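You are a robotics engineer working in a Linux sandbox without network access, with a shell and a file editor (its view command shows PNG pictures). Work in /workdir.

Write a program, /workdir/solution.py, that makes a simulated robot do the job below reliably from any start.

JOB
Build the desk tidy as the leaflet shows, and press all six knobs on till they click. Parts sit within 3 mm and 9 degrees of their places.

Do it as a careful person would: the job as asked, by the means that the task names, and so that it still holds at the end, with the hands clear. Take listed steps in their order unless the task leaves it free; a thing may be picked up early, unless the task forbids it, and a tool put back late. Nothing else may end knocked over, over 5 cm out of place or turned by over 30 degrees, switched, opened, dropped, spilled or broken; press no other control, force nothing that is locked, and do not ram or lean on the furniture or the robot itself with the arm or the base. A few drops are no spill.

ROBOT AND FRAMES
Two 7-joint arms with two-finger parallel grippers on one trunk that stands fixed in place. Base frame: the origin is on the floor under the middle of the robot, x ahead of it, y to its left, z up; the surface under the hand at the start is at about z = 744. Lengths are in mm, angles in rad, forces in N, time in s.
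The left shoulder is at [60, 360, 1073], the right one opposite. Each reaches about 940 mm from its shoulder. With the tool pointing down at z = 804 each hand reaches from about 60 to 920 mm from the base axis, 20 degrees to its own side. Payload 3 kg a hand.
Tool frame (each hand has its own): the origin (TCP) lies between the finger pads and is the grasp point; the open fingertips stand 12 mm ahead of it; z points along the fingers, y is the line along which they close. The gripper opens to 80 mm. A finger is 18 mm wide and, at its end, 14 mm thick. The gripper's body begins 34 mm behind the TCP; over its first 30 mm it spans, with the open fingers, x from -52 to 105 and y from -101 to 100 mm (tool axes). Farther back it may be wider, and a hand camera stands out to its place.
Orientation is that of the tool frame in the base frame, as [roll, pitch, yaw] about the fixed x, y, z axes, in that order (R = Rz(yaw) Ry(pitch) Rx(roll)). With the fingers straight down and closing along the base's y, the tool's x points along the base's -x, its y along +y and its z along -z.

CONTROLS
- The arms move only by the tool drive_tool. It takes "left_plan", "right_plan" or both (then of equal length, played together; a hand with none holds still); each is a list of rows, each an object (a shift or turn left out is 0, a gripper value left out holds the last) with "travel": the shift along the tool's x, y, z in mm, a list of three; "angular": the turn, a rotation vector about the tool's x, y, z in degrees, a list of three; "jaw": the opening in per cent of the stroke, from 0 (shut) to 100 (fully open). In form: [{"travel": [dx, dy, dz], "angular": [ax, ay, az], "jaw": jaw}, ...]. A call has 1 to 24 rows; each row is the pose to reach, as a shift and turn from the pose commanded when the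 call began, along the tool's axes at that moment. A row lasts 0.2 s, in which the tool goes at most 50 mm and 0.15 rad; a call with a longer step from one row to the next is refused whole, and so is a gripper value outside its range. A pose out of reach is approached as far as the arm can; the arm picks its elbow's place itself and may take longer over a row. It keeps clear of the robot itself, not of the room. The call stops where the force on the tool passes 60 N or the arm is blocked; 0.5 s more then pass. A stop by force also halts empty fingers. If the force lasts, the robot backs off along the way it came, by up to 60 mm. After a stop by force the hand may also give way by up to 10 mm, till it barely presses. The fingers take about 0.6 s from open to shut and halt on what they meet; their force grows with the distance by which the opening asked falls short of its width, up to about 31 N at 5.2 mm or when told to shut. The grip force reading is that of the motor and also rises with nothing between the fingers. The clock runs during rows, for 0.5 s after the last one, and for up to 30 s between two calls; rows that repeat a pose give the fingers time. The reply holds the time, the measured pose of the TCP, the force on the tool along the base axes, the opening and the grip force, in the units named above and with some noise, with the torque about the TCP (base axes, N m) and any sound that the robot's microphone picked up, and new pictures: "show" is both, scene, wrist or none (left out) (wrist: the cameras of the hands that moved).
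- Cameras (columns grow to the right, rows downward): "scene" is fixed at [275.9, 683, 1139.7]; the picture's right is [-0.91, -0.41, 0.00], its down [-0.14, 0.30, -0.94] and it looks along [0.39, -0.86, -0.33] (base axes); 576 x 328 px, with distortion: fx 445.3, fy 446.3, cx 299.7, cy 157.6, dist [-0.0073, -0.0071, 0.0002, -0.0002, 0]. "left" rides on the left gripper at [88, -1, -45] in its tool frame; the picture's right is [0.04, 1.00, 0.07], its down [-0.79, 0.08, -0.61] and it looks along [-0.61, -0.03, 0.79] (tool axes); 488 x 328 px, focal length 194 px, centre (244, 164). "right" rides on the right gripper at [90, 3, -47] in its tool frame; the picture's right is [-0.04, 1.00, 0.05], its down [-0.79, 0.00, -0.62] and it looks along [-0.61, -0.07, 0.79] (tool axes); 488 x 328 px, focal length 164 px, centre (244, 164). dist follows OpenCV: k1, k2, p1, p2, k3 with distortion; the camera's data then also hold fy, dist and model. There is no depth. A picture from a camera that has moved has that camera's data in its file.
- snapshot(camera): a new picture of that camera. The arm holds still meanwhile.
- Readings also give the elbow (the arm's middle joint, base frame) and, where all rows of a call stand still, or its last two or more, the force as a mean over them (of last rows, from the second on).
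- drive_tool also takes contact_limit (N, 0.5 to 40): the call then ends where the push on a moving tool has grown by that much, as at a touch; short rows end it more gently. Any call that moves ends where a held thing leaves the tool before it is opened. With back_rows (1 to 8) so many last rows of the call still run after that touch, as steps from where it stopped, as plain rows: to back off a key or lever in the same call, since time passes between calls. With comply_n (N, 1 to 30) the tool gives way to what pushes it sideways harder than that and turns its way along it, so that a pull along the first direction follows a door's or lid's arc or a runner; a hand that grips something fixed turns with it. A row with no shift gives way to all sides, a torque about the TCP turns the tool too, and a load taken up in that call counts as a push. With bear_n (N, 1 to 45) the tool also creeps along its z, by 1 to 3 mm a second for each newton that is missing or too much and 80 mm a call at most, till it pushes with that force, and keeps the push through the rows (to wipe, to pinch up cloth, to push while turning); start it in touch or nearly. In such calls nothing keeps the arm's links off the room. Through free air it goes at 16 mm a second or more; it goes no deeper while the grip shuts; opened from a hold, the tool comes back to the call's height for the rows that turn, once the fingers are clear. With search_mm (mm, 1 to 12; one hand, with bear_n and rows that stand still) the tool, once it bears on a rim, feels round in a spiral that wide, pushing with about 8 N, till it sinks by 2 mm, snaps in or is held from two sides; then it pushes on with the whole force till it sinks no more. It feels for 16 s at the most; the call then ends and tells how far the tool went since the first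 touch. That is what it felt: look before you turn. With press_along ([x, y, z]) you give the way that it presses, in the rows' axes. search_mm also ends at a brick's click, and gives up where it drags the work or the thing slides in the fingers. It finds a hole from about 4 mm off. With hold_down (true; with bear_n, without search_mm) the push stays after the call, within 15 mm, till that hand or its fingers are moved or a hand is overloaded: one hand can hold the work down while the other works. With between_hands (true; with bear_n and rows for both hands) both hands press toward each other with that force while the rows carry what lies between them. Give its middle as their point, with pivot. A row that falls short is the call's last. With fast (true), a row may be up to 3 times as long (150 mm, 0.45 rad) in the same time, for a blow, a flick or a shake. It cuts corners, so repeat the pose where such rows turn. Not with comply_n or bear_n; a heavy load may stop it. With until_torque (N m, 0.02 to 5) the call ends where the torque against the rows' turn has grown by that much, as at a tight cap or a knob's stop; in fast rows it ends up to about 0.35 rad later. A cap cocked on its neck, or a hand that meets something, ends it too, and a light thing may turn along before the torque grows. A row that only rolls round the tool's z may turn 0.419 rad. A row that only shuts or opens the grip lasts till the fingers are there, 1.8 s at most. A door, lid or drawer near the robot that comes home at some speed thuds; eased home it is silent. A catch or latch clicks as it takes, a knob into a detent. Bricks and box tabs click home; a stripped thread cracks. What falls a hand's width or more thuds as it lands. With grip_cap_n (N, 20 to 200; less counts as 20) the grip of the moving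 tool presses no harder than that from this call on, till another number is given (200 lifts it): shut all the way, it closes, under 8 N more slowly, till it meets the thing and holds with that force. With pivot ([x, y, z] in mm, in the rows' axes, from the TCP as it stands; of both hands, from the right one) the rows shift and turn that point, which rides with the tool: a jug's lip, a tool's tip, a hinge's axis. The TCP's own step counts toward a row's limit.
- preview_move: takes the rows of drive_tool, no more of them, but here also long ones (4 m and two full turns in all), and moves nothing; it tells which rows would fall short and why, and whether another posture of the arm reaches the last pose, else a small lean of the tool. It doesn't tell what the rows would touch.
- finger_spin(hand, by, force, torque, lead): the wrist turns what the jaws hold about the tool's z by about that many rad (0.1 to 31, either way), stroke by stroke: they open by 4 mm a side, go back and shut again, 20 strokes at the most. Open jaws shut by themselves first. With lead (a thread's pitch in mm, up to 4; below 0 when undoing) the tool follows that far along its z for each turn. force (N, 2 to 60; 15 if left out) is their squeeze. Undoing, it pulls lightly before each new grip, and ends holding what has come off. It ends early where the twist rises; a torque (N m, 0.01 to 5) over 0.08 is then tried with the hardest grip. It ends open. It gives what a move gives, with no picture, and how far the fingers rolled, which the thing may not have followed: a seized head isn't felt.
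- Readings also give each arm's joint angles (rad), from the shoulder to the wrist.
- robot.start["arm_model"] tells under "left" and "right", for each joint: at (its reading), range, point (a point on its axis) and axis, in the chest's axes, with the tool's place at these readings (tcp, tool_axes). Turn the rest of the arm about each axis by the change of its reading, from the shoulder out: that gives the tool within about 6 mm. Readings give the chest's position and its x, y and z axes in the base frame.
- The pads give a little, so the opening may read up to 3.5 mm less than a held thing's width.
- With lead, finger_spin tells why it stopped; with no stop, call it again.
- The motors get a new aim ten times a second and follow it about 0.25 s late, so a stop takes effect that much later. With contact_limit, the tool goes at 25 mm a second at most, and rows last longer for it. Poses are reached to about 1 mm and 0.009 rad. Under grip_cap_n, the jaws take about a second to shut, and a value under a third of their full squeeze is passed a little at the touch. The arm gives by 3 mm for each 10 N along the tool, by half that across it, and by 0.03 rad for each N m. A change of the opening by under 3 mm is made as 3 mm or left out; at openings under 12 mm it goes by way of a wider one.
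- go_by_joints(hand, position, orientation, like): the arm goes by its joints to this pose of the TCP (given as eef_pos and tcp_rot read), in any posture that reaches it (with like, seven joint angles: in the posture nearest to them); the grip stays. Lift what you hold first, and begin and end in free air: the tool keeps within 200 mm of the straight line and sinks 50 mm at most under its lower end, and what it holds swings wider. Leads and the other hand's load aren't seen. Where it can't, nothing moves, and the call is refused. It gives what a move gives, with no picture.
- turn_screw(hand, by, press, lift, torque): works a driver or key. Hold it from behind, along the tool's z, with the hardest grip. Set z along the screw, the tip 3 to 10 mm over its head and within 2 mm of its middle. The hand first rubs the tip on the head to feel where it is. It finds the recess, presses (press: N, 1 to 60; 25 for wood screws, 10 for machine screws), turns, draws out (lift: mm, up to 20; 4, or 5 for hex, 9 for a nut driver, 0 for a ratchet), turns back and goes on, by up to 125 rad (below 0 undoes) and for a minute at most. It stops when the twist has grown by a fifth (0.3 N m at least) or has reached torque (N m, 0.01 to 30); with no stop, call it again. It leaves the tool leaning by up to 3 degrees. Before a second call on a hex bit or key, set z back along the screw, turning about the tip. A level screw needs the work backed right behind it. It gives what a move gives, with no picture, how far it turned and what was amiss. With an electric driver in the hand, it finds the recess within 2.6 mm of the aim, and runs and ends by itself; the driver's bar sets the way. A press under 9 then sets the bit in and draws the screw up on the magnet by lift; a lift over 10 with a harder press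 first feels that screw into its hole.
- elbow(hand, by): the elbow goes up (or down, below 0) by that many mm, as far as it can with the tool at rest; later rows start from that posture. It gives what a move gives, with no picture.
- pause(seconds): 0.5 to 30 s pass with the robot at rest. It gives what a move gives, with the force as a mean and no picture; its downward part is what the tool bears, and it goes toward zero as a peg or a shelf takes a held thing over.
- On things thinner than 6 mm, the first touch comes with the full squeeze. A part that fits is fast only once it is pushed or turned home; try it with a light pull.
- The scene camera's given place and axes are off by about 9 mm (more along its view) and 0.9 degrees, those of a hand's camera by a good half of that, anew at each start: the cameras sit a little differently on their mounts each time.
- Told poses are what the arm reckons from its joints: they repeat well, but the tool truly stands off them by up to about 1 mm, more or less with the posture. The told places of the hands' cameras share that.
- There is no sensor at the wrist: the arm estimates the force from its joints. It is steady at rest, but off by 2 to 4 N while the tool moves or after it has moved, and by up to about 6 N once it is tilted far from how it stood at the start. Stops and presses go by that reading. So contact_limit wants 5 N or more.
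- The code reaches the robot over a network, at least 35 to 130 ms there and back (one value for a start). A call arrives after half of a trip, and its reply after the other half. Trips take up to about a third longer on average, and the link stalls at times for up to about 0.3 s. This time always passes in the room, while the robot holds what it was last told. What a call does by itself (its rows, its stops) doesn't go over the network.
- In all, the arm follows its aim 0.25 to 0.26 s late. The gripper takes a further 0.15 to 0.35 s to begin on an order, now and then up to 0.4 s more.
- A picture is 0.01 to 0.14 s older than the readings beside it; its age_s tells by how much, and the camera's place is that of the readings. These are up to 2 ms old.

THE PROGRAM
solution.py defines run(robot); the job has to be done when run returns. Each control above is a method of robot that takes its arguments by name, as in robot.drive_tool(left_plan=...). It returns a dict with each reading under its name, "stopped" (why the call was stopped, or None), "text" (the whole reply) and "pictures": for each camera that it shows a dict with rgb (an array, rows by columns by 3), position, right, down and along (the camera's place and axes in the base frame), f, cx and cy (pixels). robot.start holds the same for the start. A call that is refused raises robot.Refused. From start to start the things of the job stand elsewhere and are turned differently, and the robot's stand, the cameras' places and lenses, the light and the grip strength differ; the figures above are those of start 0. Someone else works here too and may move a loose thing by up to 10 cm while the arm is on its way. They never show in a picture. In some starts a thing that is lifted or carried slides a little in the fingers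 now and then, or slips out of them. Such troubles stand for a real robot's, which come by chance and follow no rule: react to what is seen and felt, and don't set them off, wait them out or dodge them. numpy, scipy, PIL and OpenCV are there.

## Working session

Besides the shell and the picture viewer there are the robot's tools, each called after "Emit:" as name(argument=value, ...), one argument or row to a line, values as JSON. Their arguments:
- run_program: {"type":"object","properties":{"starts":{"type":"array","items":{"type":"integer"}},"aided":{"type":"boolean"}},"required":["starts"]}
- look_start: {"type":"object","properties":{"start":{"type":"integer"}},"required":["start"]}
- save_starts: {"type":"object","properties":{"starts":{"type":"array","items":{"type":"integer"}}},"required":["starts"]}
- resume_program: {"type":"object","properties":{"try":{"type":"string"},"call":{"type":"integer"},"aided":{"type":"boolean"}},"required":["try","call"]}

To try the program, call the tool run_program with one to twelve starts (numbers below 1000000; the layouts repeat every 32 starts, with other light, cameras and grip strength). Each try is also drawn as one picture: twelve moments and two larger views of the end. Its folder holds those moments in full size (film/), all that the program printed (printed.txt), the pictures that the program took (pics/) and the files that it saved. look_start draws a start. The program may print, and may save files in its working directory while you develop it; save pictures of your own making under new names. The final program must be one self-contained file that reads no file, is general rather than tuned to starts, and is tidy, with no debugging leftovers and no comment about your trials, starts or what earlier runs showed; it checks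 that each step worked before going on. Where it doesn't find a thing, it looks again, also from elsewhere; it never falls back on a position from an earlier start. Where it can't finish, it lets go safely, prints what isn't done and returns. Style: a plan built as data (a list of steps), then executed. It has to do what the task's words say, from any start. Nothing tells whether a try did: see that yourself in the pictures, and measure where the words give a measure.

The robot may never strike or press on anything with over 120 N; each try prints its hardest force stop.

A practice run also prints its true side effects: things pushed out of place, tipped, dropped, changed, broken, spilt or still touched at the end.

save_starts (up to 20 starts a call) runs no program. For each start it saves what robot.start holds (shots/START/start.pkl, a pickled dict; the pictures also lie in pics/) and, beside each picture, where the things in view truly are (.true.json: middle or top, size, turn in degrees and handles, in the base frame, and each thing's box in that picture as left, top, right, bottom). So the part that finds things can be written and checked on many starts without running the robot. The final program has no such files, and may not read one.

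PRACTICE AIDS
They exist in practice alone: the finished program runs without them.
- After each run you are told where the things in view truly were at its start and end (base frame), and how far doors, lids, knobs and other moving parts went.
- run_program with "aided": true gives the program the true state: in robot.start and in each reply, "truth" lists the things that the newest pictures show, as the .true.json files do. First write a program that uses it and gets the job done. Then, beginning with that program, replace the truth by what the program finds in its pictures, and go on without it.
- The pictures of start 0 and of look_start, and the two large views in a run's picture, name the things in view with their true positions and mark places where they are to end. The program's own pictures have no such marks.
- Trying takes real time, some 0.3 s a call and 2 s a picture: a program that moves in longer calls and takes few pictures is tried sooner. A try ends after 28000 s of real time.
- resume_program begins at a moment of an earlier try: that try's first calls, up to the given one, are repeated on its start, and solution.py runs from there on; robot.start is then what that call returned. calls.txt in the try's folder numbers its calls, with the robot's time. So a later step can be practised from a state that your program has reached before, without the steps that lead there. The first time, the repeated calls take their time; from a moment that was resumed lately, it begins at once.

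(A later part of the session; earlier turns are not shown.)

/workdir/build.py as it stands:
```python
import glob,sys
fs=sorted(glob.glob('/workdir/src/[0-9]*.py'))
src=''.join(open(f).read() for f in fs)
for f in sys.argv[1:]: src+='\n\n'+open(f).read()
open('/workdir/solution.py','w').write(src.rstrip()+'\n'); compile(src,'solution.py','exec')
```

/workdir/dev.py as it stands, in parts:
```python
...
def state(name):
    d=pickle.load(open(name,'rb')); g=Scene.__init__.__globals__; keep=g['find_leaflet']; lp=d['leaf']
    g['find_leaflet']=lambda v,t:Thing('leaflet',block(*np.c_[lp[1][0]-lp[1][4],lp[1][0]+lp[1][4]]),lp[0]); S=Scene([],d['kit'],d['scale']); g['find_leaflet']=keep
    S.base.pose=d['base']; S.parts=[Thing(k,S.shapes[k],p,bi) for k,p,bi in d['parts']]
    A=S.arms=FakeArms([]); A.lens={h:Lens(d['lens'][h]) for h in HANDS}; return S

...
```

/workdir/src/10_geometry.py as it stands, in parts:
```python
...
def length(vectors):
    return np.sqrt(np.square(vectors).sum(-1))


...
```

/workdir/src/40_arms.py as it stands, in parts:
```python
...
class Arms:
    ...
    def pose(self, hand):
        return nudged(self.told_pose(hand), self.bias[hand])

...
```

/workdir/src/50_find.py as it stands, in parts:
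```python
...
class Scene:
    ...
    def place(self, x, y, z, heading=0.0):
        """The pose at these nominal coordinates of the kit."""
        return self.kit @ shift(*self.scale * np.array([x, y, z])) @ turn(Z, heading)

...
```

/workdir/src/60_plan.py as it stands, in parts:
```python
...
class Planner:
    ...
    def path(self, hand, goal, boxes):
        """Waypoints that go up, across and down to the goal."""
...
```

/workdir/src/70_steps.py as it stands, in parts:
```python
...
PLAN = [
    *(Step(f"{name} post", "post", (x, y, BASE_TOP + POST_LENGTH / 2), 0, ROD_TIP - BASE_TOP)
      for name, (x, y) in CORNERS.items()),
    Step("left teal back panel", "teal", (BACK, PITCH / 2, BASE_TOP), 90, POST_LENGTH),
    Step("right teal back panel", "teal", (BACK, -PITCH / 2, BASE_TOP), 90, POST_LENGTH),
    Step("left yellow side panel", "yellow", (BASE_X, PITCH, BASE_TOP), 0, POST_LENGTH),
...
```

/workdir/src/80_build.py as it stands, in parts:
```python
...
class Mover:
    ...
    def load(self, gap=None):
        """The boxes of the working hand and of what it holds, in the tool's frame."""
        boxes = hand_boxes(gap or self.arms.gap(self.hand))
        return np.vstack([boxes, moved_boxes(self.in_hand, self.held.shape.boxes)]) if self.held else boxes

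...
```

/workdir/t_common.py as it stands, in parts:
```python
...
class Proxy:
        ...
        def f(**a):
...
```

Emit:
run_program(
  starts=[1013,1014,1015,1016,1017,1018,1019,1020,1021,1022,1023,1024],
  aided=true,
)

```text
start 1013: the program ran to its end; ended at 831 s after 514 calls; force stops 0; side effects: none; picture: runs/034_start1013/film.png
truly, at the start (base frame, mm): grooved post middle [749.0, 175.0, 783.0], turned -96.0 degrees; grooved post middle [683.0, 205.0, 783.0], turned -127.0 degrees; grooved post middle [810.0, -45.0, 783.0], turned -72.0 degrees; grooved post middle [583.0, -436.0, 773.0], turned -21.0 degrees; grooved post middle [569.0, -399.0, 783.0], turned 173.0 degrees; grooved post middle [799.0, -416.0, 773.0], turned 79.0 degrees; teal tidy panel middle [775.0, 77.0, 784.0], turned 85.0 degrees; teal tidy panel middle [686.0, -286.0, 784.0], turned 85.0 degrees; yellow tidy panel middle [659.0, 87.0, 783.0], turned 85.0 degrees; yellow tidy panel middle [744.0, -291.0, 783.0], turned 85.0 degrees; orange tidy panel middle [628.0, -281.0, 777.0], turned 85.0 degrees; purple divider middle [601.0, 92.0, 776.0], turned -95.0 degrees; pink tidy panel middle [717.0, 82.0, 770.0], turned -95.0 degrees; pink tidy panel middle [570.0, -276.0, 770.0], turned 85.0 degrees; raspberry knob middle [569.0, 252.0, 742.0], turned -8.0 degrees; raspberry knob middle [611.0, -12.0, 753.0], turned -159.0 degrees
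truly, at the end (base frame, mm): grooved post middle [761.0, -38.0, 795.0], turned 176.0 degrees; grooved post middle [688.0, -100.0, 795.0], turned 175.0 degrees; grooved post middle [755.0, -106.0, 795.0], turned -8.0 degrees; grooved post middle [693.0, -33.0, 795.0], turned 175.0 degrees; grooved post middle [682.0, -168.0, 795.0], turned 85.0 degrees; grooved post middle [750.0, -173.0, 795.0], turned -5.0 degrees; teal tidy panel middle [752.0, -139.0, 793.0], turned 86.0 degrees; teal tidy panel middle [758.0, -71.0, 793.0], turned 86.0 degrees; yellow tidy panel middle [728.0, -35.0, 792.0], turned -5.0 degrees; yellow tidy panel middle [716.0, -170.0, 792.0], turned -6.0 degrees; orange tidy panel middle [722.0, -103.0, 786.0], turned -4.0 degrees; purple divider middle [718.0, -137.0, 776.0], turned -95.0 degrees; pink tidy panel middle [685.0, -134.0, 778.0], turned -95.0 degrees; pink tidy panel middle [690.0, -66.0, 778.0], turned 85.0 degrees; raspberry knob middle [693.0, -32.0, 842.0], turned 91.0 degrees; raspberry knob middle [761.0, -38.0, 842.0], turned 3.0 degrees

start 1014: the program ran to its end; ended at 879 s after 537 calls; force stops 0; side effects: none; picture: runs/034_start1014/film.png
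truly, at the start (base frame, mm): grooved post middle [552.0, -21.0, 789.0], turned 146.0 degrees; grooved post middle [630.0, 303.0, 789.0], turned -132.0 degrees; grooved post middle [796.0, 180.0, 779.0], turned 49.0 degrees; grooved post middle [665.0, -375.0, 751.0], turned 86.0 degrees; grooved post middle [499.0, -163.0, 789.0], turned -68.0 degrees; grooved post middle [706.0, -341.0, 779.0], turned 13.0 degrees; teal tidy panel middle [723.0, -178.0, 790.0], turned 90.0 degrees; teal tidy panel middle [665.0, -177.0, 790.0], turned 90.0 degrees; yellow tidy panel middle [609.0, 192.0, 789.0], turned 90.0 degrees; yellow tidy panel middle [551.0, 192.0, 789.0], turned 90.0 degrees; orange tidy panel middle [667.0, 192.0, 783.0], turned 90.0 degrees; purple divider middle [607.0, -177.0, 782.0], turned 90.0 degrees; pink tidy panel middle [549.0, -176.0, 775.0], turned 90.0 degrees; pink tidy panel middle [726.0, 191.0, 775.0], turned 90.0 degrees; raspberry knob middle [483.0, 298.0, 748.0], turned -56.0 degrees; raspberry knob middle [680.0, 132.0, 758.0], turned -140.0 degrees
truly, at the end (base frame, mm): grooved post middle [721.0, 74.0, 800.0], turned -179.0 degrees; grooved post middle [720.0, -62.0, 800.0], turned 90.0 degrees; grooved post middle [720.0, 6.0, 800.0], turned 0.0 degrees; grooved post middle [653.0, 75.0, 800.0], turned -2.0 degrees; grooved post middle [653.0, 7.0, 800.0], turned -91.0 degrees; grooved post middle [652.0, -61.0, 800.0], turned -2.0 degrees; teal tidy panel middle [720.0, -28.0, 799.0], turned 89.0 degrees; teal tidy panel middle [721.0, 40.0, 799.0], turned 89.0 degrees; yellow tidy panel middle [686.0, -62.0, 798.0], turned -1.0 degrees; yellow tidy panel middle [686.0, 74.0, 798.0], turned -1.0 degrees; orange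 tidy panel middle [687.0, 6.0, 792.0], turned 180.0 degrees; purple divider middle [686.0, -28.0, 782.0], turned 90.0 degrees; pink tidy panel middle [653.0, 41.0, 784.0], turned 90.0 degrees; pink tidy panel middle [653.0, -26.0, 784.0], turned 89.0 degrees; raspberry knob middle [653.0, 75.0, 848.0], turned -55.0 degrees; raspberry knob middle [720.0, 6.0, 848.0], turned -34.0 degrees

start 1015: the program ran to its end; ended at 909 s after 536 calls; force stops 0; side effects: none; picture: runs/034_start1015/film.png
truly, at the start (base frame, mm): grooved post middle [450.0, 96.0, 792.0], turned -178.0 degrees; grooved post middle [549.0, 166.0, 782.0], turned -174.0 degrees; grooved post middle [713.0, 7.0, 782.0], turned 177.0 degrees; grooved post middle [385.0, -144.0, 792.0], turned 33.0 degrees; grooved post middle [509.0, -538.0, 782.0], turned 116.0 degrees; grooved post middle [647.0, -270.0, 782.0], turned 169.0 degrees; teal tidy panel middle [436.0, -346.0, 793.0], turned 76.0 degrees; teal tidy panel middle [526.0, 7.0, 793.0], turned -104.0 degrees; yellow tidy panel middle [581.0, -8.0, 792.0], turned 76.0 degrees; yellow tidy panel middle [492.0, -360.0, 792.0], turned -104.0 degrees; orange tidy panel middle [547.0, -374.0, 786.0], turned 76.0 degrees; purple divider middle [380.0, -331.0, 785.0], turned 76.0 degrees; pink tidy panel middle [637.0, -22.0, 779.0], turned 76.0 degrees; pink tidy panel middle [470.0, 21.0, 779.0], turned 76.0 degrees; raspberry knob middle [446.0, -239.0, 762.0], turned 9.0 degrees; raspberry knob middle [315.0, -320.0, 752.0], turned -18.0 degrees
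truly, at the end (base frame, mm): grooved post middle [506.0, -245.0, 803.0], turned 166.0 degrees; grooved post middle [539.0, -115.0, 803.0], turned 166.0 degrees; grooved post middle [604.0, -132.0, 803.0], turned 166.0 degrees; grooved post middle [571.0, -261.0, 803.0], turned -14.0 degrees; grooved post middle [523.0, -180.0, 803.0], turned 166.0 degrees; grooved post middle [588.0, -196.0, 803.0], turned -14.0 degrees; teal tidy panel middle [579.0, -229.0, 802.0], turned 76.0 degrees; teal tidy panel middle [596.0, -164.0, 802.0], turned -104.0 degrees; yellow tidy panel middle [571.0, -123.0, 801.0], turned -14.0 degrees; yellow tidy panel middle [539.0, -253.0, 801.0], turned -15.0 degrees; orange tidy panel middle [555.0, -189.0, 795.0], turned -14.0 degrees; purple divider middle [547.0, -220.0, 785.0], turned 76.0 degrees; pink tidy panel middle [515.0, -212.0, 787.0], turned 76.0 degrees; pink tidy panel middle [531.0, -147.0, 787.0], turned 76.0 degrees; raspberry knob middle [588.0, -196.0, 850.0], turned -84.0 degrees; raspberry knob middle [523.0, -180.0, 850.0], turned 74.0 degrees

start 1016: the program ran to its end; ended at 904 s after 554 calls; force stops 0; side effects: none; picture: runs/034_start1016/film.png
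truly, at the start (base frame, mm): grooved post middle [532.0, 245.0, 790.0], turned -91.0 degrees; grooved post middle [607.0, 287.0, 780.0], turned -118.0 degrees; grooved post middle [829.0, 126.0, 780.0], turned -52.0 degrees; grooved post middle [622.0, -393.0, 780.0], turned -63.0 degrees; grooved post middle [571.0, -193.0, 790.0], turned 177.0 degrees; grooved post middle [808.0, -170.0, 790.0], turned 95.0 degrees; teal tidy panel middle [757.0, 130.0, 791.0], turned 92.0 degrees; teal tidy panel middle [642.0, 126.0, 791.0], turned 92.0 degrees; yellow tidy panel middle [700.0, 128.0, 790.0], turned 92.0 degrees; yellow tidy panel middle [585.0, 124.0, 790.0], turned -88.0 degrees; orange tidy panel middle [655.0, -238.0, 784.0], turned 92.0 degrees; purple divider middle [597.0, -240.0, 783.0], turned 92.0 degrees; pink tidy panel middle [770.0, -234.0, 777.0], turned 92.0 degrees; pink tidy panel middle [712.0, -236.0, 777.0], turned -88.0 degrees; raspberry knob middle [608.0, 13.0, 760.0], turned 116.0 degrees; raspberry knob middle [525.0, -96.0, 750.0], turned 74.0 degrees
truly, at the end (base frame, mm): grooved post middle [690.0, 13.0, 801.0], turned -178.0 degrees; grooved post middle [694.0, -121.0, 801.0], turned 2.0 degrees; grooved post middle [757.0, 15.0, 801.0], turned -95.0 degrees; grooved post middle [692.0, -54.0, 801.0], turned -88.0 degrees; grooved post middle [762.0, -119.0, 801.0], turned 92.0 degrees; grooved post middle [760.0, -51.0, 801.0], turned 92.0 degrees; teal tidy panel middle [761.0, -85.0, 800.0], turned 92.0 degrees; teal tidy panel middle [758.0, -18.0, 800.0], turned 92.0 degrees; yellow tidy panel middle [729.0, -120.0, 799.0], turned 2.0 degrees; yellow tidy panel middle [724.0, 14.0, 799.0], turned 3.0 degrees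; orange tidy panel middle [725.0, -53.0, 793.0], turned 2.0 degrees; purple divider middle [727.0, -86.0, 783.0], turned 92.0 degrees; pink tidy panel middle [693.0, -87.0, 785.0], turned 92.0 degrees; pink tidy panel middle [691.0, -20.0, 785.0], turned -88.0 degrees; raspberry knob middle [759.0, -52.0, 848.0], turned -166.0 degrees; raspberry knob middle [757.0, 15.0, 848.0], turned 77.0 degrees

start 1017: the program ran to its end; ended at 1062 s after 657 calls; force stops 1, the hardest at 60 N; side effects: none; picture: runs/034_start1017/film.png
truly, at the start (base frame, mm): grooved post middle [500.0, 153.0, 785.0], turned 120.0 degrees; grooved post middle [668.0, 225.0, 785.0], turned 169.0 degrees; grooved post middle [824.0, 15.0, 785.0], turned -34.0 degrees; grooved post middle [562.0, -455.0, 785.0], turned 20.0 degrees; grooved post middle [628.0, -411.0, 795.0], turned -167.0 degrees; grooved post middle [788.0, -210.0, 795.0], turned 29.0 degrees; teal tidy panel middle [745.0, -293.0, 796.0], turned -91.0 degrees; teal tidy panel middle [694.0, 69.0, 796.0], turned -91.0 degrees; yellow tidy panel middle [637.0, 70.0, 795.0], turned 89.0 degrees; yellow tidy panel middle [751.0, 68.0, 795.0], turned -91.0 degrees; orange tidy panel middle [580.0, 71.0, 790.0], turned -91.0 degrees; purple divider middle [574.0, -291.0, 789.0], turned -91.0 degrees; pink tidy panel middle [631.0, -291.0, 782.0], turned -91.0 degrees; pink tidy panel middle [688.0, -292.0, 782.0], turned 89.0 degrees; raspberry knob middle [549.0, -3.0, 765.0], turned -170.0 degrees; raspberry knob middle [541.0, -315.0, 765.0], turned -49.0 degrees
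truly, at the end (base frame, mm): grooved post middle [676.0, -177.0, 807.0], turned 89.0 degrees; grooved post middle [678.0, -110.0, 807.0], turned 176.0 degrees; grooved post middle [745.0, -45.0, 807.0], turned -91.0 degrees; grooved post middle [678.0, -44.0, 807.0], turned 89.0 degrees; grooved post middle [743.0, -178.0, 807.0], turned 179.0 degrees; grooved post middle [744.0, -112.0, 807.0], turned -90.0 degrees; teal tidy panel middle [743.0, -145.0, 805.0], turned -91.0 degrees; teal tidy panel middle [744.0, -78.0, 805.0], turned -91.0 degrees; yellow tidy panel middle [712.0, -44.0, 804.0], turned -1.0 degrees; yellow tidy panel middle [709.0, -177.0, 804.0], turned -1.0 degrees; orange tidy panel middle [710.0, -112.0, 798.0], turned 179.0 degrees; purple divider middle [711.0, -145.0, 789.0], turned -91.0 degrees; pink tidy panel middle [679.0, -77.0, 791.0], turned -90.0 degrees; pink tidy panel middle [676.0, -143.0, 791.0], turned 90.0 degrees; raspberry knob middle [745.0, -45.0, 853.0], turned 79.0 degrees; raspberry knob middle [743.0, -178.0, 853.0], turned 97.0 degrees

start 1018: the program ran to its end; ended at 1244 s after 655 calls; force stops 0; side effects: none; picture: runs/034_start1018/film.png
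truly, at the start (base frame, mm): grooved post middle [667.0, 357.0, 777.0], turned 177.0 degrees; grooved post middle [465.0, 95.0, 777.0], turned -3.0 degrees; grooved post middle [813.0, 141.0, 752.0], turned -96.0 degrees; grooved post middle [539.0, -292.0, 787.0], turned 143.0 degrees; grooved post middle [481.0, -53.0, 787.0], turned -109.0 degrees; grooved post middle [716.0, -221.0, 787.0], turned 146.0 degrees; teal tidy panel middle [725.0, 196.0, 788.0], turned 84.0 degrees; teal tidy panel middle [570.0, -164.0, 788.0], turned -96.0 degrees; yellow tidy panel middle [548.0, 214.0, 787.0], turned -96.0 degrees; yellow tidy panel middle [511.0, -158.0, 787.0], turned -96.0 degrees; orange tidy panel middle [629.0, -170.0, 781.0], turned -96.0 degrees; purple divider middle [688.0, -176.0, 780.0], turned 84.0 degrees; pink tidy panel middle [607.0, 208.0, 773.0], turned 84.0 degrees; pink tidy panel middle [666.0, 202.0, 773.0], turned 84.0 degrees; raspberry knob middle [582.0, 47.0, 756.0], turned 132.0 degrees; raspberry knob middle [518.0, 225.0, 756.0], turned -26.0 degrees
truly, at the end (base frame, mm): grooved post middle [626.0, -52.0, 799.0], turned -97.0 degrees; grooved post middle [633.0, 17.0, 799.0], turned -94.0 degrees; grooved post middle [695.0, -58.0, 799.0], turned -5.0 degrees; grooved post middle [640.0, 86.0, 799.0], turned 85.0 degrees; grooved post middle [708.0, 79.0, 799.0], turned 83.0 degrees; grooved post middle [701.0, 10.0, 799.0], turned -3.0 degrees; teal tidy panel middle [698.0, -24.0, 797.0], turned 84.0 degrees; teal tidy panel middle [705.0, 44.0, 797.0], turned -96.0 degrees; yellow tidy panel middle [674.0, 83.0, 796.0], turned -5.0 degrees; yellow tidy panel middle [661.0, -55.0, 796.0], turned -5.0 degrees; orange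 tidy panel middle [668.0, 14.0, 790.0], turned 174.0 degrees; purple divider middle [664.0, -20.0, 780.0], turned 84.0 degrees; pink tidy panel middle [637.0, 52.0, 782.0], turned 85.0 degrees; pink tidy panel middle [630.0, -17.0, 782.0], turned 84.0 degrees; raspberry knob middle [701.0, 10.0, 847.0], turned -143.0 degrees; raspberry knob middle [633.0, 17.0, 847.0], turned 161.0 degrees

start 1019: the program ran to its end; ended at 1061 s after 686 calls; force stops 0; side effects: none; picture: runs/034_start1019/film.png
truly, at the start (base frame, mm): grooved post middle [626.0, -13.0, 780.0], turned 158.0 degrees; grooved post middle [515.0, 105.0, 770.0], turned -169.0 degrees; grooved post middle [839.0, -48.0, 770.0], turned 4.0 degrees; grooved post middle [519.0, -267.0, 770.0], turned 112.0 degrees; grooved post middle [561.0, -329.0, 780.0], turned -133.0 degrees; grooved post middle [778.0, -282.0, 780.0], turned -75.0 degrees; teal tidy panel middle [655.0, -211.0, 781.0], turned -88.0 degrees; teal tidy panel middle [596.0, -213.0, 781.0], turned -88.0 degrees; yellow tidy panel middle [583.0, 159.0, 780.0], turned -88.0 degrees; yellow tidy panel middle [759.0, 165.0, 780.0], turned -88.0 degrees; orange tidy panel middle [642.0, 161.0, 775.0], turned 92.0 degrees; purple divider middle [701.0, 163.0, 774.0], turned 92.0 degrees; pink tidy panel middle [772.0, -207.0, 767.0], turned 92.0 degrees; pink tidy panel middle [713.0, -209.0, 767.0], turned 92.0 degrees; raspberry knob middle [642.0, 282.0, 750.0], turned -52.0 degrees; raspberry knob middle [602.0, 208.0, 750.0], turned -148.0 degrees
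truly, at the end (base frame, mm): grooved post middle [759.0, 47.0, 792.0], turned -179.0 degrees; grooved post middle [693.0, -24.0, 792.0], turned -178.0 degrees; grooved post middle [761.0, -21.0, 792.0], turned 0.0 degrees; grooved post middle [695.0, -92.0, 792.0], turned -174.0 degrees; grooved post middle [691.0, 45.0, 792.0], turned 1.0 degrees; grooved post middle [764.0, -90.0, 792.0], turned -85.0 degrees; teal tidy panel middle [762.0, -56.0, 790.0], turned -88.0 degrees; teal tidy panel middle [760.0, 13.0, 790.0], turned -88.0 degrees; yellow tidy panel middle [725.0, 46.0, 789.0], turned 2.0 degrees; yellow tidy panel middle [730.0, -91.0, 789.0], turned 1.0 degrees; orange tidy panel middle [728.0, -22.0, 783.0], turned -178.0 degrees; purple divider middle [728.0, -57.0, 774.0], turned 92.0 degrees; pink tidy panel middle [694.0, -58.0, 776.0], turned 91.0 degrees; pink tidy panel middle [692.0, 11.0, 776.0], turned 92.0 degrees; raspberry knob middle [693.0, -23.0, 840.0], turned -136.0 degrees; raspberry knob middle [764.0, -90.0, 840.0], turned 112.0 degrees

start 1020: the program ran to its end; ended at 1001 s after 588 calls; force stops 0; side effects: none; picture: runs/034_start1020/film.png
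truly, at the start (base frame, mm): grooved post middle [486.0, 118.0, 781.0], turned 159.0 degrees; grooved post middle [468.0, 228.0, 781.0], turned 137.0 degrees; grooved post middle [707.0, 289.0, 781.0], turned -49.0 degrees; grooved post middle [600.0, -68.0, 781.0], turned -43.0 degrees; grooved post middle [753.0, -307.0, 771.0], turned -156.0 degrees; grooved post middle [766.0, -158.0, 781.0], turned 125.0 degrees; teal tidy panel middle [505.0, 212.0, 783.0], turned -83.0 degrees; teal tidy panel middle [622.0, 227.0, 783.0], turned -83.0 degrees; yellow tidy panel middle [551.0, -158.0, 782.0], turned -83.0 degrees; yellow tidy panel middle [609.0, -151.0, 782.0], turned -83.0 degrees; orange tidy panel middle [668.0, -144.0, 776.0], turned -83.0 degrees; purple divider middle [726.0, -136.0, 775.0], turned -83.0 degrees; pink tidy panel middle [680.0, 234.0, 768.0], turned 97.0 degrees; pink tidy panel middle [563.0, 219.0, 768.0], turned 97.0 degrees; raspberry knob middle [439.0, 186.0, 740.0], turned -62.0 degrees; raspberry knob middle [504.0, 292.0, 751.0], turned -162.0 degrees
truly, at the end (base frame, mm): grooved post middle [631.0, 38.0, 793.0], turned 97.0 degrees; grooved post middle [639.0, -30.0, 793.0], turned 7.0 degrees; grooved post middle [707.0, -21.0, 793.0], turned -83.0 degrees; grooved post middle [690.0, 115.0, 793.0], turned 97.0 degrees; grooved post middle [622.0, 106.0, 793.0], turned -173.0 degrees; grooved post middle [699.0, 47.0, 793.0], turned 98.0 degrees; teal tidy panel middle [694.0, 81.0, 791.0], turned -83.0 degrees; teal tidy panel middle [703.0, 13.0, 791.0], turned -82.0 degrees; yellow tidy panel middle [656.0, 110.0, 790.0], turned 8.0 degrees; yellow tidy panel middle [673.0, -25.0, 790.0], turned 7.0 degrees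; orange tidy panel middle [665.0, 42.0, 785.0], turned -173.0 degrees; pink tidy panel middle [635.0, 3.0, 777.0], turned 97.0 degrees; pink tidy panel middle [626.0, 72.0, 777.0], turned 98.0 degrees; raspberry knob middle [630.0, 38.0, 841.0], turned 122.0 degrees; raspberry knob middle [707.0, -22.0, 841.0], turned 113.0 degrees; raspberry knob middle [699.0, 47.0, 841.0], turned 114.0 degrees

start 1021: the program ran to its end; ended at 1128 s after 690 calls; force stops 0; side effects: none; picture: runs/034_start1021/film.png
truly, at the start (base frame, mm): grooved post middle [438.0, -66.0, 789.0], turned 52.0 degrees; grooved post middle [417.0, 291.0, 780.0], turned -121.0 degrees; grooved post middle [676.0, 191.0, 789.0], turned 33.0 degrees; grooved post middle [372.0, -357.0, 780.0], turned -92.0 degrees; grooved post middle [557.0, -407.0, 780.0], turned -166.0 degrees; grooved post middle [695.0, -184.0, 753.0], turned -175.0 degrees; teal tidy panel middle [478.0, -215.0, 790.0], turned -96.0 degrees; teal tidy panel middle [534.0, -220.0, 790.0], turned 84.0 degrees; yellow tidy panel middle [458.0, 142.0, 790.0], turned -96.0 degrees; yellow tidy panel middle [513.0, 137.0, 790.0], turned -96.0 degrees; orange tidy panel middle [589.0, -226.0, 784.0], turned 84.0 degrees; purple divider middle [624.0, 126.0, 783.0], turned -96.0 degrees; pink tidy panel middle [423.0, -209.0, 777.0], turned 84.0 degrees; pink tidy panel middle [569.0, 131.0, 777.0], turned 84.0 degrees; raspberry knob middle [395.0, 125.0, 755.0], turned 25.0 degrees; raspberry knob middle [377.0, -255.0, 760.0], turned 53.0 degrees
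truly, at the end (base frame, mm): grooved post middle [602.0, -50.0, 800.0], turned 88.0 degrees; grooved post middle [545.0, 22.0, 800.0], turned 176.0 degrees; grooved post middle [609.0, 15.0, 800.0], turned -14.0 degrees; grooved post middle [531.0, -108.0, 800.0], turned -9.0 degrees; grooved post middle [538.0, -43.0, 800.0], turned -6.0 degrees; grooved post middle [596.0, -114.0, 800.0], turned -4.0 degrees; teal tidy panel middle [605.0, -17.0, 799.0], turned -95.0 degrees; teal tidy panel middle [599.0, -82.0, 799.0], turned 83.0 degrees; yellow tidy panel middle [577.0, 19.0, 798.0], turned -6.0 degrees; yellow tidy panel middle [563.0, -112.0, 798.0], turned -6.0 degrees; orange tidy panel middle [570.0, -46.0, 792.0], turned -6.0 degrees; purple divider middle [567.0, -78.0, 783.0], turned -96.0 degrees; pink tidy panel middle [542.0, -10.0, 785.0], turned 83.0 degrees; pink tidy panel middle [535.0, -75.0, 785.0], turned 84.0 degrees; raspberry knob middle [609.0, 15.0, 846.0], turned -162.0 degrees; raspberry knob middle [596.0, -114.0, 846.0], turned 49.0 degrees

start 1022: the program ran to its end; ended at 992 s after 597 calls; force stops 0; side effects: none; picture: runs/034_start1022/film.png
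truly, at the start (base frame, mm): grooved post middle [454.0, 183.0, 755.0], turned 76.0 degrees; grooved post middle [588.0, 363.0, 781.0], turned -113.0 degrees; grooved post middle [776.0, 230.0, 781.0], turned -85.0 degrees; grooved post middle [527.0, -126.0, 791.0], turned -113.0 degrees; grooved post middle [565.0, -71.0, 791.0], turned 44.0 degrees; grooved post middle [766.0, 38.0, 791.0], turned 73.0 degrees; teal tidy panel middle [595.0, 216.0, 792.0], turned 96.0 degrees; teal tidy panel middle [685.0, -128.0, 792.0], turned 96.0 degrees; yellow tidy panel middle [705.0, 227.0, 791.0], turned 96.0 degrees; yellow tidy panel middle [650.0, 221.0, 791.0], turned 96.0 degrees; orange tidy panel middle [540.0, 210.0, 786.0], turned -84.0 degrees; purple divider middle [630.0, -134.0, 785.0], turned 96.0 degrees; pink tidy panel middle [575.0, -139.0, 778.0], turned 96.0 degrees; pink tidy panel middle [740.0, -123.0, 778.0], turned -84.0 degrees; raspberry knob middle [679.0, -76.0, 762.0], turned 158.0 degrees; raspberry knob middle [677.0, 160.0, 762.0], turned 146.0 degrees
truly, at the end (base frame, mm): grooved post middle [661.0, -19.0, 802.0], turned 6.0 degrees; grooved post middle [648.0, 110.0, 802.0], turned -175.0 degrees; grooved post middle [712.0, 116.0, 802.0], turned -84.0 degrees; grooved post middle [654.0, 45.0, 802.0], turned 95.0 degrees; grooved post middle [725.0, -12.0, 802.0], turned -176.0 degrees; grooved post middle [719.0, 52.0, 802.0], turned 96.0 degrees; teal tidy panel middle [716.0, 84.0, 801.0], turned 96.0 degrees; teal tidy panel middle [723.0, 20.0, 801.0], turned 96.0 degrees; yellow tidy panel middle [693.0, -16.0, 800.0], turned 6.0 degrees; yellow tidy panel middle [680.0, 112.0, 800.0], turned 6.0 degrees; orange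 tidy panel middle [686.0, 49.0, 794.0], turned -174.0 degrees; purple divider middle [690.0, 17.0, 785.0], turned 96.0 degrees; pink tidy panel middle [651.0, 77.0, 787.0], turned 96.0 degrees; pink tidy panel middle [658.0, 13.0, 787.0], turned -84.0 degrees; raspberry knob middle [712.0, 116.0, 847.0], turned 102.0 degrees; raspberry knob middle [719.0, 52.0, 847.0], turned -72.0 degrees

start 1023: the program ran to its end; ended at 989 s after 610 calls; force stops 0; side effects: none; picture: runs/034_start1023/film.png
truly, at the start (base frame, mm): grooved post middle [711.0, 238.0, 771.0], turned -75.0 degrees; grooved post middle [629.0, -37.0, 780.0], turned -105.0 degrees; grooved post middle [883.0, 89.0, 780.0], turned 111.0 degrees; grooved post middle [597.0, -436.0, 771.0], turned -136.0 degrees; grooved post middle [636.0, -171.0, 780.0], turned 169.0 degrees; grooved post middle [865.0, -183.0, 753.0], turned -114.0 degrees; teal tidy panel middle [723.0, 68.0, 781.0], turned 76.0 degrees; teal tidy panel middle [635.0, -277.0, 781.0], turned -104.0 degrees; yellow tidy panel middle [689.0, -291.0, 781.0], turned 76.0 degrees; yellow tidy panel middle [778.0, 54.0, 781.0], turned 76.0 degrees; orange tidy panel middle [669.0, 82.0, 775.0], turned 76.0 degrees; purple divider middle [832.0, 40.0, 774.0], turned 76.0 degrees; pink tidy panel middle [580.0, -263.0, 767.0], turned 76.0 degrees; pink tidy panel middle [743.0, -305.0, 767.0], turned 76.0 degrees; raspberry knob middle [668.0, 230.0, 741.0], turned 11.0 degrees; raspberry knob middle [593.0, -45.0, 751.0], turned -120.0 degrees
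truly, at the end (base frame, mm): grooved post middle [740.0, -53.0, 792.0], turned 165.0 degrees; grooved post middle [770.0, -196.0, 792.0], turned 74.0 degrees; grooved post middle [803.0, -70.0, 792.0], turned 75.0 degrees; grooved post middle [706.0, -179.0, 792.0], turned 165.0 degrees; grooved post middle [786.0, -133.0, 792.0], turned -14.0 degrees; grooved post middle [723.0, -116.0, 792.0], turned 165.0 degrees; teal tidy panel middle [778.0, -164.0, 790.0], turned 75.0 degrees; teal tidy panel middle [795.0, -102.0, 790.0], turned -105.0 degrees; yellow tidy panel middle [772.0, -61.0, 789.0], turned -15.0 degrees; yellow tidy panel middle [738.0, -187.0, 789.0], turned -15.0 degrees; orange tidy panel middle [755.0, -125.0, 783.0], turned -16.0 degrees; purple divider middle [749.0, -157.0, 774.0], turned 75.0 degrees; pink tidy panel middle [732.0, -84.0, 776.0], turned 75.0 degrees; pink tidy panel middle [714.0, -147.0, 776.0], turned 75.0 degrees; raspberry knob middle [740.0, -53.0, 837.0], turned -96.0 degrees; raspberry knob middle [786.0, -133.0, 837.0], turned -167.0 degrees

start 1024: the program ran to its end; ended at 1388 s after 813 calls; force stops 0; side effects: none; picture: runs/034_start1024/film.png
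truly, at the start (base frame, mm): grooved post middle [594.0, -81.0, 791.0], turned -87.0 degrees; grooved post middle [594.0, 38.0, 791.0], turned -84.0 degrees; grooved post middle [835.0, 16.0, 791.0], turned 171.0 degrees; grooved post middle [538.0, -378.0, 781.0], turned 52.0 degrees; grooved post middle [586.0, -150.0, 791.0], turned 108.0 degrees; grooved post middle [846.0, -357.0, 754.0], turned 37.0 degrees; teal tidy panel middle [703.0, 113.0, 792.0], turned -100.0 degrees; teal tidy panel middle [696.0, -246.0, 792.0], turned 80.0 degrees; yellow tidy panel middle [648.0, 123.0, 791.0], turned 80.0 degrees; yellow tidy panel middle [751.0, -256.0, 791.0], turned 80.0 degrees; orange tidy panel middle [813.0, 94.0, 786.0], turned 80.0 degrees; purple divider middle [758.0, 104.0, 785.0], turned -100.0 degrees; pink tidy panel middle [640.0, -236.0, 778.0], turned -100.0 degrees; pink tidy panel middle [585.0, -226.0, 778.0], turned -100.0 degrees; raspberry knob middle [532.0, -153.0, 754.0], turned 82.0 degrees; raspberry knob middle [709.0, 259.0, 752.0], turned -152.0 degrees
truly, at the end (base frame, mm): grooved post middle [767.0, -144.0, 802.0], turned -100.0 degrees; grooved post middle [703.0, -132.0, 802.0], turned 170.0 degrees; grooved post middle [779.0, -79.0, 802.0], turned 171.0 degrees; grooved post middle [726.0, -4.0, 802.0], turned -10.0 degrees; grooved post middle [714.0, -68.0, 802.0], turned 80.0 degrees; grooved post middle [790.0, -15.0, 802.0], turned -10.0 degrees; teal tidy panel middle [784.0, -47.0, 801.0], turned -100.0 degrees; teal tidy panel middle [773.0, -111.0, 801.0], turned 80.0 degrees; yellow tidy panel middle [758.0, -10.0, 800.0], turned -10.0 degrees; yellow tidy panel middle [735.0, -138.0, 800.0], turned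 -11.0 degrees; orange tidy panel middle [747.0, -73.0, 794.0], turned 170.0 degrees; purple divider middle [740.0, -106.0, 785.0], turned -100.0 degrees; pink tidy panel middle [709.0, -99.0, 787.0], turned -100.0 degrees; pink tidy panel middle [720.0, -36.0, 787.0], turned -100.0 degrees; raspberry knob middle [778.0, -80.0, 848.0], turned -129.0 degrees; raspberry knob middle [767.0, -144.0, 848.0], turned 82.0 degrees
```

```bash
cd /workdir; cat > m58.py <<'E'
from dev import *
import os
W=[]
for d in sorted(sum((glob.glob('runs/%s*'%a) for a in sys.argv[1:]),[])):
    if not os.path.exists(d+'/views.pkl'): continue
    V=pickle.load(open(d+'/views.pkl','rb')); F=sorted(glob.glob(d+'/state_*.pkl'),key=lambda f:int(f[:-4].split('_')[-1]))
    if not V or not F: continue
    steps=[(int(f[:-4].split('_')[-1]),int(f.split('_')[-2])) for f in F]; S=state(F[-1])
    yaw=np.degrees(np.arctan2(S.base.pose[1,0],S.base.pose[0,0])); out=[]
    for i,st in enumerate(PLAN[:6]):
        c=(S.base.pose@inverse(S.kit)@S.place(*st.seat))[:3,3]; hist=[]
        for n,_,_,T in V:
            t=[t for t in T or [] if 'post' in t['name'] and length((t['centre']-c)*[1,1,4])<14]
            if t:
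                a=int(round((t[0]['turn']-yaw+45)%90-45))
                if not hist or abs(a-hist[-1][1])>1: hist.append((max([s for m,s in steps if m<n],default=0),a,n))
        if hist:
            W.append(abs(a))
            if max(abs(h[1]) for h in hist)>=5: out.append('post%d '%i+' '.join('s%d#%d:%d'%(s,n,a) for s,a,n in hist))
    if out: print(d[5:],' | '.join(out))
print(np.bincount(W))
E
python - <<'E'
import pickle
print(pickle.load(open('/workdir/runs/034_start1016/views.pkl','rb'))[5][3][0])
E
python m58.py 025 026 028 029 030 032 033 034
```

```text
{'name': 'grooved post', 'centre': [532.0, 245.0, 790.0], 'size': [21.0, 21.0, 76.0], 'yaw': -91.0, 'tilt': 0, 'foot_top_z': [752.0, 828.0]}Traceback (most recent call last):
  File "/workdir/m58.py", line 15, in <module>
    a=int(round((t[0]['turn']-yaw+45)%90-45))
                 ~~~~^^^^^^^^
KeyError: 'turn'
```

```bash
cd /workdir && python br.py 12 700 | grep -v "^1[4-9] knob#[0-9]*: [LR][0-9]*([-0-9>]*) PRESS$" | cut -c1-330
```

```text
== runs/034_start1013
19 knob#488: R3(15>15) ALL DONE
== runs/034_start1014
19 knob#512: L3(-15>-15) ALL DONE
== runs/034_start1015
10 purple#282: L4(0>0) !it has slid in the fingers! insp0.91(-1,-0,1) on
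19 knob#510: R4(-30>-30) ALL DONE
== runs/034_start1016
0 post#68: R2(0>0) x x x
18 knob#489: R2(0>0) x x x x
19 knob#531: R3(-15>-15) ALL DONE
== runs/034_start1017
12 pink#326: R5(0>0) !it has slid in the fingers! insp0.99(-0,-0,-0) on
14 knob#375: R3(0>0) x PRESS
18 knob#544: L23(30>-60)S R7(30>-60) PRESS
19 knob#609: R3(-15>-14) x PRESS ALL DONE
== runs/034_start1018
0 post#68: rake <76 post@[185,133,4]z[-1,.1,-.1]y.11> rake <97 post@[185,157,1]z[1,-.1,-]y> R2(0>0)
2 post#156: L24(-10>-10)S L14(20>-70)S !is not where it was! <180 post@[-105,-50,11]z[,1,-]y> L14(20>-70)S !is not where it was! <202 post@[-39,-84,11]z[-.1,1,]y> R26(20>-70)S L2(0>0)
19 knob#627: L3(14>14) ALL DONE
== runs/034_start1019
0 post#68: R3(20>20) x x x x
4 post#170: L2(10>9) x x x x
15 knob#451: L3(0>0) x POP PRESS
16 knob#497: R3(14>14) x PRESS
19 knob#642: R3(0>0) POP PRESS ALL DONE
== runs/034_start1020
15 knob#402: L3(-14>-14) !is not where it was! <408 knob@[-179,75,-2]z[-,,1]y> L3(-14>-14) PRESS
18 knob#513: L3(0>0) SLIP18 <525 knob@[-37,-110,8]z[,-,1]y> L3(-14>-15)
19 knob#564: L3(0>0) ALL DONE
== runs/034_start1021
10 purple#310: L5(0>0) x x x x x x
19 knob#638: R3(0>0) x PRESS ALL DONE
== runs/034_start1022
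5 post#208: L2(0>0) x x x x x x x x x !it does not go in! insp0.95(0,0,-0) on
19 knob#573: R4(-15>-14) ALL DONE
== runs/034_start1023
19 knob#582: L3(-15>-14) ALL DONE
== runs/034_start1024
4 post#191: R2(0>0) SLIP4 <200 post@[-181,127,1]z[-.3,1,-]y,knob@[-181,257,-2]z[-,,1]y> R16(30>-60)S R2(0>0)
5 post#257: R2(-10>-9) SLIP12 <266 post@[-82,-247,30]z[-.2,.8,.5]y,pink@[-91,-186,26]z[-.1,-,1]y.07> R3(-38>19)
13 pink#507: R6(0>0) !it has slid in the fingers! insp0.94(-0,-0,1) on
19 knob#753: R3(0>0) x x x PRESS ALL DONE
```

```bash
cd /workdir && sed -i "s/\['turn'\]/['yaw']/" m58.py && python m58.py 025 026 028 029 030 032 033 034
```

```text
028_start162 post4 s4#204:0 s9#309:-5 s15#429:-3
028_start164 post4 s4#308:0 s13#506:-2 s18#701:5
029_start191 post2 s2#176:1 s7#284:5 s9#349:3 s17#631:1
030_start201 post4 s4#339:0 s9#458:3 s9#518:8 s13#607:6
033_start178 post3 s3#157:0 s11#417:-6 s13#618:-2
034_start1016 post1 s1#124:0 s8#280:-7
034_start1017 post3 s3#155:0 s11#326:-3 s12#355:-7 s13#375:-3
034_start1021 post1 s1#132:0 s8#289:-4 s15#504:-8
[191 106  31  20   5   3   1   0   1]
```

```bash
cd /workdir && for a in "034_start1016 8 9" "034_start1021 8 9" "034_start1017 11 12" "033_start178 11 12"; do set -- $a; sed -n "/STEP $2 /,/STEP $3 /p" runs/$1/printed.txt | grep -E "refit post|hold|steer|lower|seat" | cut -c1-100; echo; done
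```

```text
  #269 hold 0.89/64 [ 0.15  0.15 -0.32 -0.07  0.22  0.08]
  #269 refit post 0.79/88 [-0.43 -0.15  0.   -1.11]
  #269 refit post 0.97/93 [-0.12  0.1   0.   -1.38]
  steer [-0.08 -0.14 78.07] [-0.4  -0.    0.14]
  lower -0.1 58.5 [-0.26  0.46 58.37] [1.2 0.2 0.2]
  lower 1.3 -1.0 [ 0.18 -0.1   0.27] [ 0.1 -0.1  4.4]
  #280 refit seat 0.93/61 [ 0.19  0.46 -0.22  0.45]

  #279 hold 1.00/37 [ 0.62 -0.18 -0.35 -0.12  0.46 -0.26]
  #279 refit post 0.94/94 [-0.22  0.12 -0.    0.21]
  #279 refit post 0.95/115 [ 0.08  0.38 -0.   -1.23]
  steer [-0.02  0.09 75.36] [-0.39 -0.47 -0.23]
  lower -0.5 56.0 [-0.04  0.68 55.36] [ 0.1  0.1 -0.4]
  lower 1.0 -1.0 [ 0.25  0.54 -0.14] [-0.2 -0.5  2.4]
  #289 refit seat 0.98/62 [0.24 0.57 0.51 0.12]

  #316 hold 1.00/34 [-0.3  -0.11 -0.41 -0.01  0.07 -0.11]
  #316 refit post 1.00/79 [-0.69 -0.43 -0.   -0.44]
  #316 refit post 0.89/89 [-0.49 -0.04 -0.    0.76]
  steer [-0.08 -0.75 77.53] [-0.08  0.27 -0.03]
  lower -0.7 57.8 [-0.18 -0.36 56.93] [0.5 1.9 1.9]
  lower 0.6 4.0 [ 0.22 -0.66  4.43] [1.  0.5 2.9]
  #326 refit seat 0.97/29 [-0.07 -0.15 -1.19 -0.14]

  #401 hold 0.82/34 [ 1.41  0.19  0.61 -0.02  0.58  0.14]
  #401 refit post 0.88/83 [-0.41 -0.43  0.    0.06]
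  #401 refit post 0.94/96 [-1.   -0.26 -0.   -1.23]
  steer [-0.48  0.17 80.4 ] [-0.26 -0.43  0.25]
  lower 21.1 59.5 [-0.88  0.65 80.29] [0.8 0.3 3.3]
  steer [ 0.15  0.36 79.68] [-0.09  0.07  0.26]
  lower -0.9 59.5 [-0.24  0.61 58.6 ] [2.1 0.  1.3]
  lower -0.2 4.0 [0.16 0.64 3.79] [0.6 1.3 1.6]
  #417 refit seat 0.83/37 [ 0.08 -0.28  0.64 -0.18]
```

```bash
cd /workdir && sed -n "/STEP 5 /,/STEP 6 /p" runs/034_start1022/printed.txt | grep -v stopped | cut -c1-110; sed -n "/STEP 2 /,/STEP 3 /p" runs/034_start1018/printed.txt | cut -c1-150
```

```text
STEP 5 front left post call 208
 pick left 1.9 [-22, 349, 62] lean0 hd61 -> [15, 71, 84] lean0 hd0  t=352
  #212 refit post 0.97/117 [ 0.07 -0.28 -0.02  0.29]
  #214 refit post 0.89/101 [-0.3  -0.41 -0.09 -1.48]
  #219 hold 0.96/97 [-0.75  0.12  0.53 -0.06 -0.19 -0.09]
  steer [ 0.74  0.92 85.07] [ 0.16 -0.34 -0.05]
  lower 8.4 65.3 [ 0.92  0.69 73.57] [-0.4 -1.5  2. ]
  steer [-0.27 -0.11 84.97] [ 0.16 -0.34 -0.05]
  lower 8.8 65.3 [-0.83  0.27 73.97] [0.5 0.2 2.1]
  steer [ 0.74  0.84 84.37] [ 0.16 -0.34 -0.05]
  lower 8.5 65.3 [ 1.51  0.54 73.67] [-2.4  0.   0.5]
  steer [ 0.1  -0.32 84.47] [ 0.16 -0.34 -0.17]
  lower 8.8 65.3 [ 0.17  0.27 73.97] [-2.3 -1.   1.1]
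  steer [-0.9  -0.63 84.57] [ 0.16 -0.34 -0.05]
  lower 8.7 65.3 [-0.7  -1.46 73.87] [-0.1  0.3  1.4]
  steer [ 0.07  0.34 84.17] [ 0.16 -0.34 -0.05]
  lower 8.8 65.3 [-0.68  0.16 73.96] [ 1.3 -0.1  3. ]
  steer [-0.01  0.33 84.77] [ 0.16 -0.34 -0.17]
  lower 8.4 65.3 [ 1.32 -0.35 73.57] [-1.6 -0.3  1.3]
  steer [-0.03  0.33 84.37] [ 0.16 -0.34 -0.17]
  lower 17.2 65.3 [-1.95  0.08 82.37] [-0.8 -0.6  0.5]
  steer [-0.6  -0.19 85.55] [ 0.17 -0.46 -0.17]
  lower 8.7 65.3 [ 1.64 -0.18 73.87] [ 1.5 -2.3  1.7]
front left post: it does not go in
  #270 WIDE2 0.95/188 [ 0.09 -0.37  0.39 -0.02 -0.1  -0.08]
 REROUTE [15, 71, 85] lean0 hd0 True
  #272 hold 0.96/96 [-0.07  0.04  0.27 -0.02  0.3  -0.05]
  steer [ 0.39 -0.08 84.95] [-0.07  0.54  0.05]
  lower -0.3 65.3 [ 0.35 -0.39 64.95] [-0.5 -0.3  1.8]
  lower 0.8 -1.0 [ 0.68 -0.33 -0.24] [-0.7 -0.9  2.3]
  #282 refit seat 0.97/112 [-0.08 -0.22 -0.52  0.3 ]
STEP 6 left teal back panel call 282
STEP 2 back right post call 156
 pick left 23.9 [164, 159, 6] lean-10 hd175 -> [-105, -71, 17] lean-10 hd-90 STOPOVER t=366
  #160 refit post 0.97/106 [-0.36 -0.04  0.01  0.  ]
  #162 kit 0.73 0.73/26 [0.22 0.16 0.  ]
  #162 refit post 0.91/103 [ 0.19 -0.01  0.02 -0.07]
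  #167 hold 0.95/76 [-0.21  0.25  0.14  0.05 -0.22  0.07]
  steer [-21.92   0.62  -0.18] [-0.11  0.3  -0.12]
  #170 hold 0.89/76 [ 0.15  0.14 -0.09  0.01 -0.04 -0.01]
  steer [-2.37  0.45 -0.07] [-0.1   0.3  -0.21]
  lower 0.4 -1.0 [ 0.73  0.35 -0.06] [0.9 0.2 0.9]
 pick left 13.6 [-105, -15, 17] lean20 hd-90 -> [-110, -53, 75] lean-70 hd-150 STOPOVER t=401
  #180 refit post 0.48/109 [ 0.55 -0.    0.    0.37]
back right post: the post part is not where it was
 searched #180-194 missing [] ['post@[-105, -50, 11] z[0.0, 1.0, -0.0] y0.0'] [(0.0, 0.0), (0.0, 0.95)]
 pick left 13.7 [-105, -15, 16] lean20 hd-90 -> [-110, -53, 75] lean-70 hd-150 STOPOVER t=438
  #200 refit post 0.93/109 [ 0.06 -0.28  0.02 -0.28]
  #202 refit post 0.17/77 [-1.86  0.6  -0.01 -3.32]
back right post: the post part is not where it was
 searched #202-216 missing [] ['post@[-39, -84, 11] z[-0.1, 1.0, 0.0] y0.0'] [(0.0, 0.0), (0.0, 0.9)]
 pick right 25.8 [-37, -106, 19] lean20 hd82 -> [-66, -105, 61] lean-70 hd120 STOPOVER t=491
  #221 refit post 0.92/78 [-0.34  0.27 -0.   -0.07]
  #223 refit post 0.87/86 [-0.22 -0.23 -0.    0.  ]
  #228 hold 0.92/48 [-1.16  0.12 -0.9   0.02 -0.3   0.12]
  steer [ -0.19  -0.18 -21.89] [ 0.39 -0.21  0.12]
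  #231 hold 0.99/44 [-0.14  0.01  0.36 -0.   -0.01  0.08]
  steer [ 0.51  0.34 -1.84] [ 0.22 -0.28 -0.11]
  lower 0.8 -1.0 [0.43 0.3  0.23] [-2.1  0.9  2.4]
 pick left 1.6 [-63, -110, 73] lean0 hd29 -> [84, -70, 84] lean0 hd0  t=532
  #243 refit post 0.95/114 [ 0.55 -0.16 -0.03  0.75]
  #245 refit post 0.89/110 [ 0.05  0.01 -0.05 -0.52]
  #250 hold 0.90/110 [-0.5  -0.04  0.32  0.07  0.21  0.02]
  steer [  0.36   0.48 -89.84] [ 0.23  0.3  -0.16]
  lower 0.0 70.8 [  0.     0.02 -70.74] [1.1 2.  0.3]
  lower 0.5 -1.0 [-0.28 -0.44  0.56] [ 0.4 -0.1  0.6]
  #260 refit seat 0.97/112 [ 0.09  0.55 -1.11 -0.  ]
STEP 3 front middle post call 260
```

```bash
cd /workdir && python build.py && python lint.py && awk 'length>120' solution.py | wc -l && wc -l solution.py && sed -n 1,60p solution.py && grep -nE "open\(|pickle|truth|TEST|debug|start [0-9]|run [0-9]" solution.py; grep -n "print(" solution.py; cp solution.py solution_035.py
```

```text
unused global []
unused def []
unused attr set()
0
2106 solution.py
"""Builds the desk tidy: six posts, eight panels and six knobs, in the leaflet's order.

The hand cameras are calibrated on the kit itself, every part is located by fitting its
edges in the pictures, and each grasp is chosen by checking reach and clearance.
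Lengths are in mm, poses are 4x4 matrices in the robot's base frame.
"""
import itertools
import re
from contextlib import suppress
from dataclasses import dataclass, field
from functools import cached_property, partial

import cv2
import numpy as np
from numpy.linalg import inv as inverse
from scipy import ndimage
from scipy.optimize import differential_evolution, linear_sum_assignment
from scipy.spatial import ConvexHull
from scipy.spatial.transform import Rotation

# ---------------------------------------------------------------- poses and boxes

X, Y, Z = np.eye(3)
HANDS = ("left", "right")
SIDE = {"left": 1, "right": -1}
OTHER = {"left": "right", "right": "left"}


class Trouble(Exception):
    """A step did not work out; the message says what was seen or felt."""


class Impasse(Exception):
    """Trying again would not help; the message says why."""


def shift(x=0.0, y=0.0, z=0.0):
    pose = np.eye(4)
    pose[:3, 3] = x, y, z
    return pose


def motion(travel, rotation):
    """The pose with this shift and this rotation vector (rad)."""
    pose = shift(*travel)
    pose[:3, :3] = cv2.Rodrigues(np.asarray(rotation, float))[0]
    return pose


def turn(axis, degrees):
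    return motion((0, 0, 0), np.asarray(axis) * np.radians(degrees))


def moved(pose, points):
    return np.asarray(points, float) @ pose[:3, :3].T + pose[:3, 3]


def nudged(pose, change):
    """The pose shifted by change[:3] and turned by change[3:6] about its origin, in base axes."""
    result = motion(pose[:3, 3] + change[:3], change[3:6])
2077:                print(f"{step.name}: {trouble}")
2103:        print(f"Stopped: {reason}. Not done: {', '.join(step.name for step in undone)}.")
2105:        print("The desk tidy is built and all six knobs have clicked.")
```

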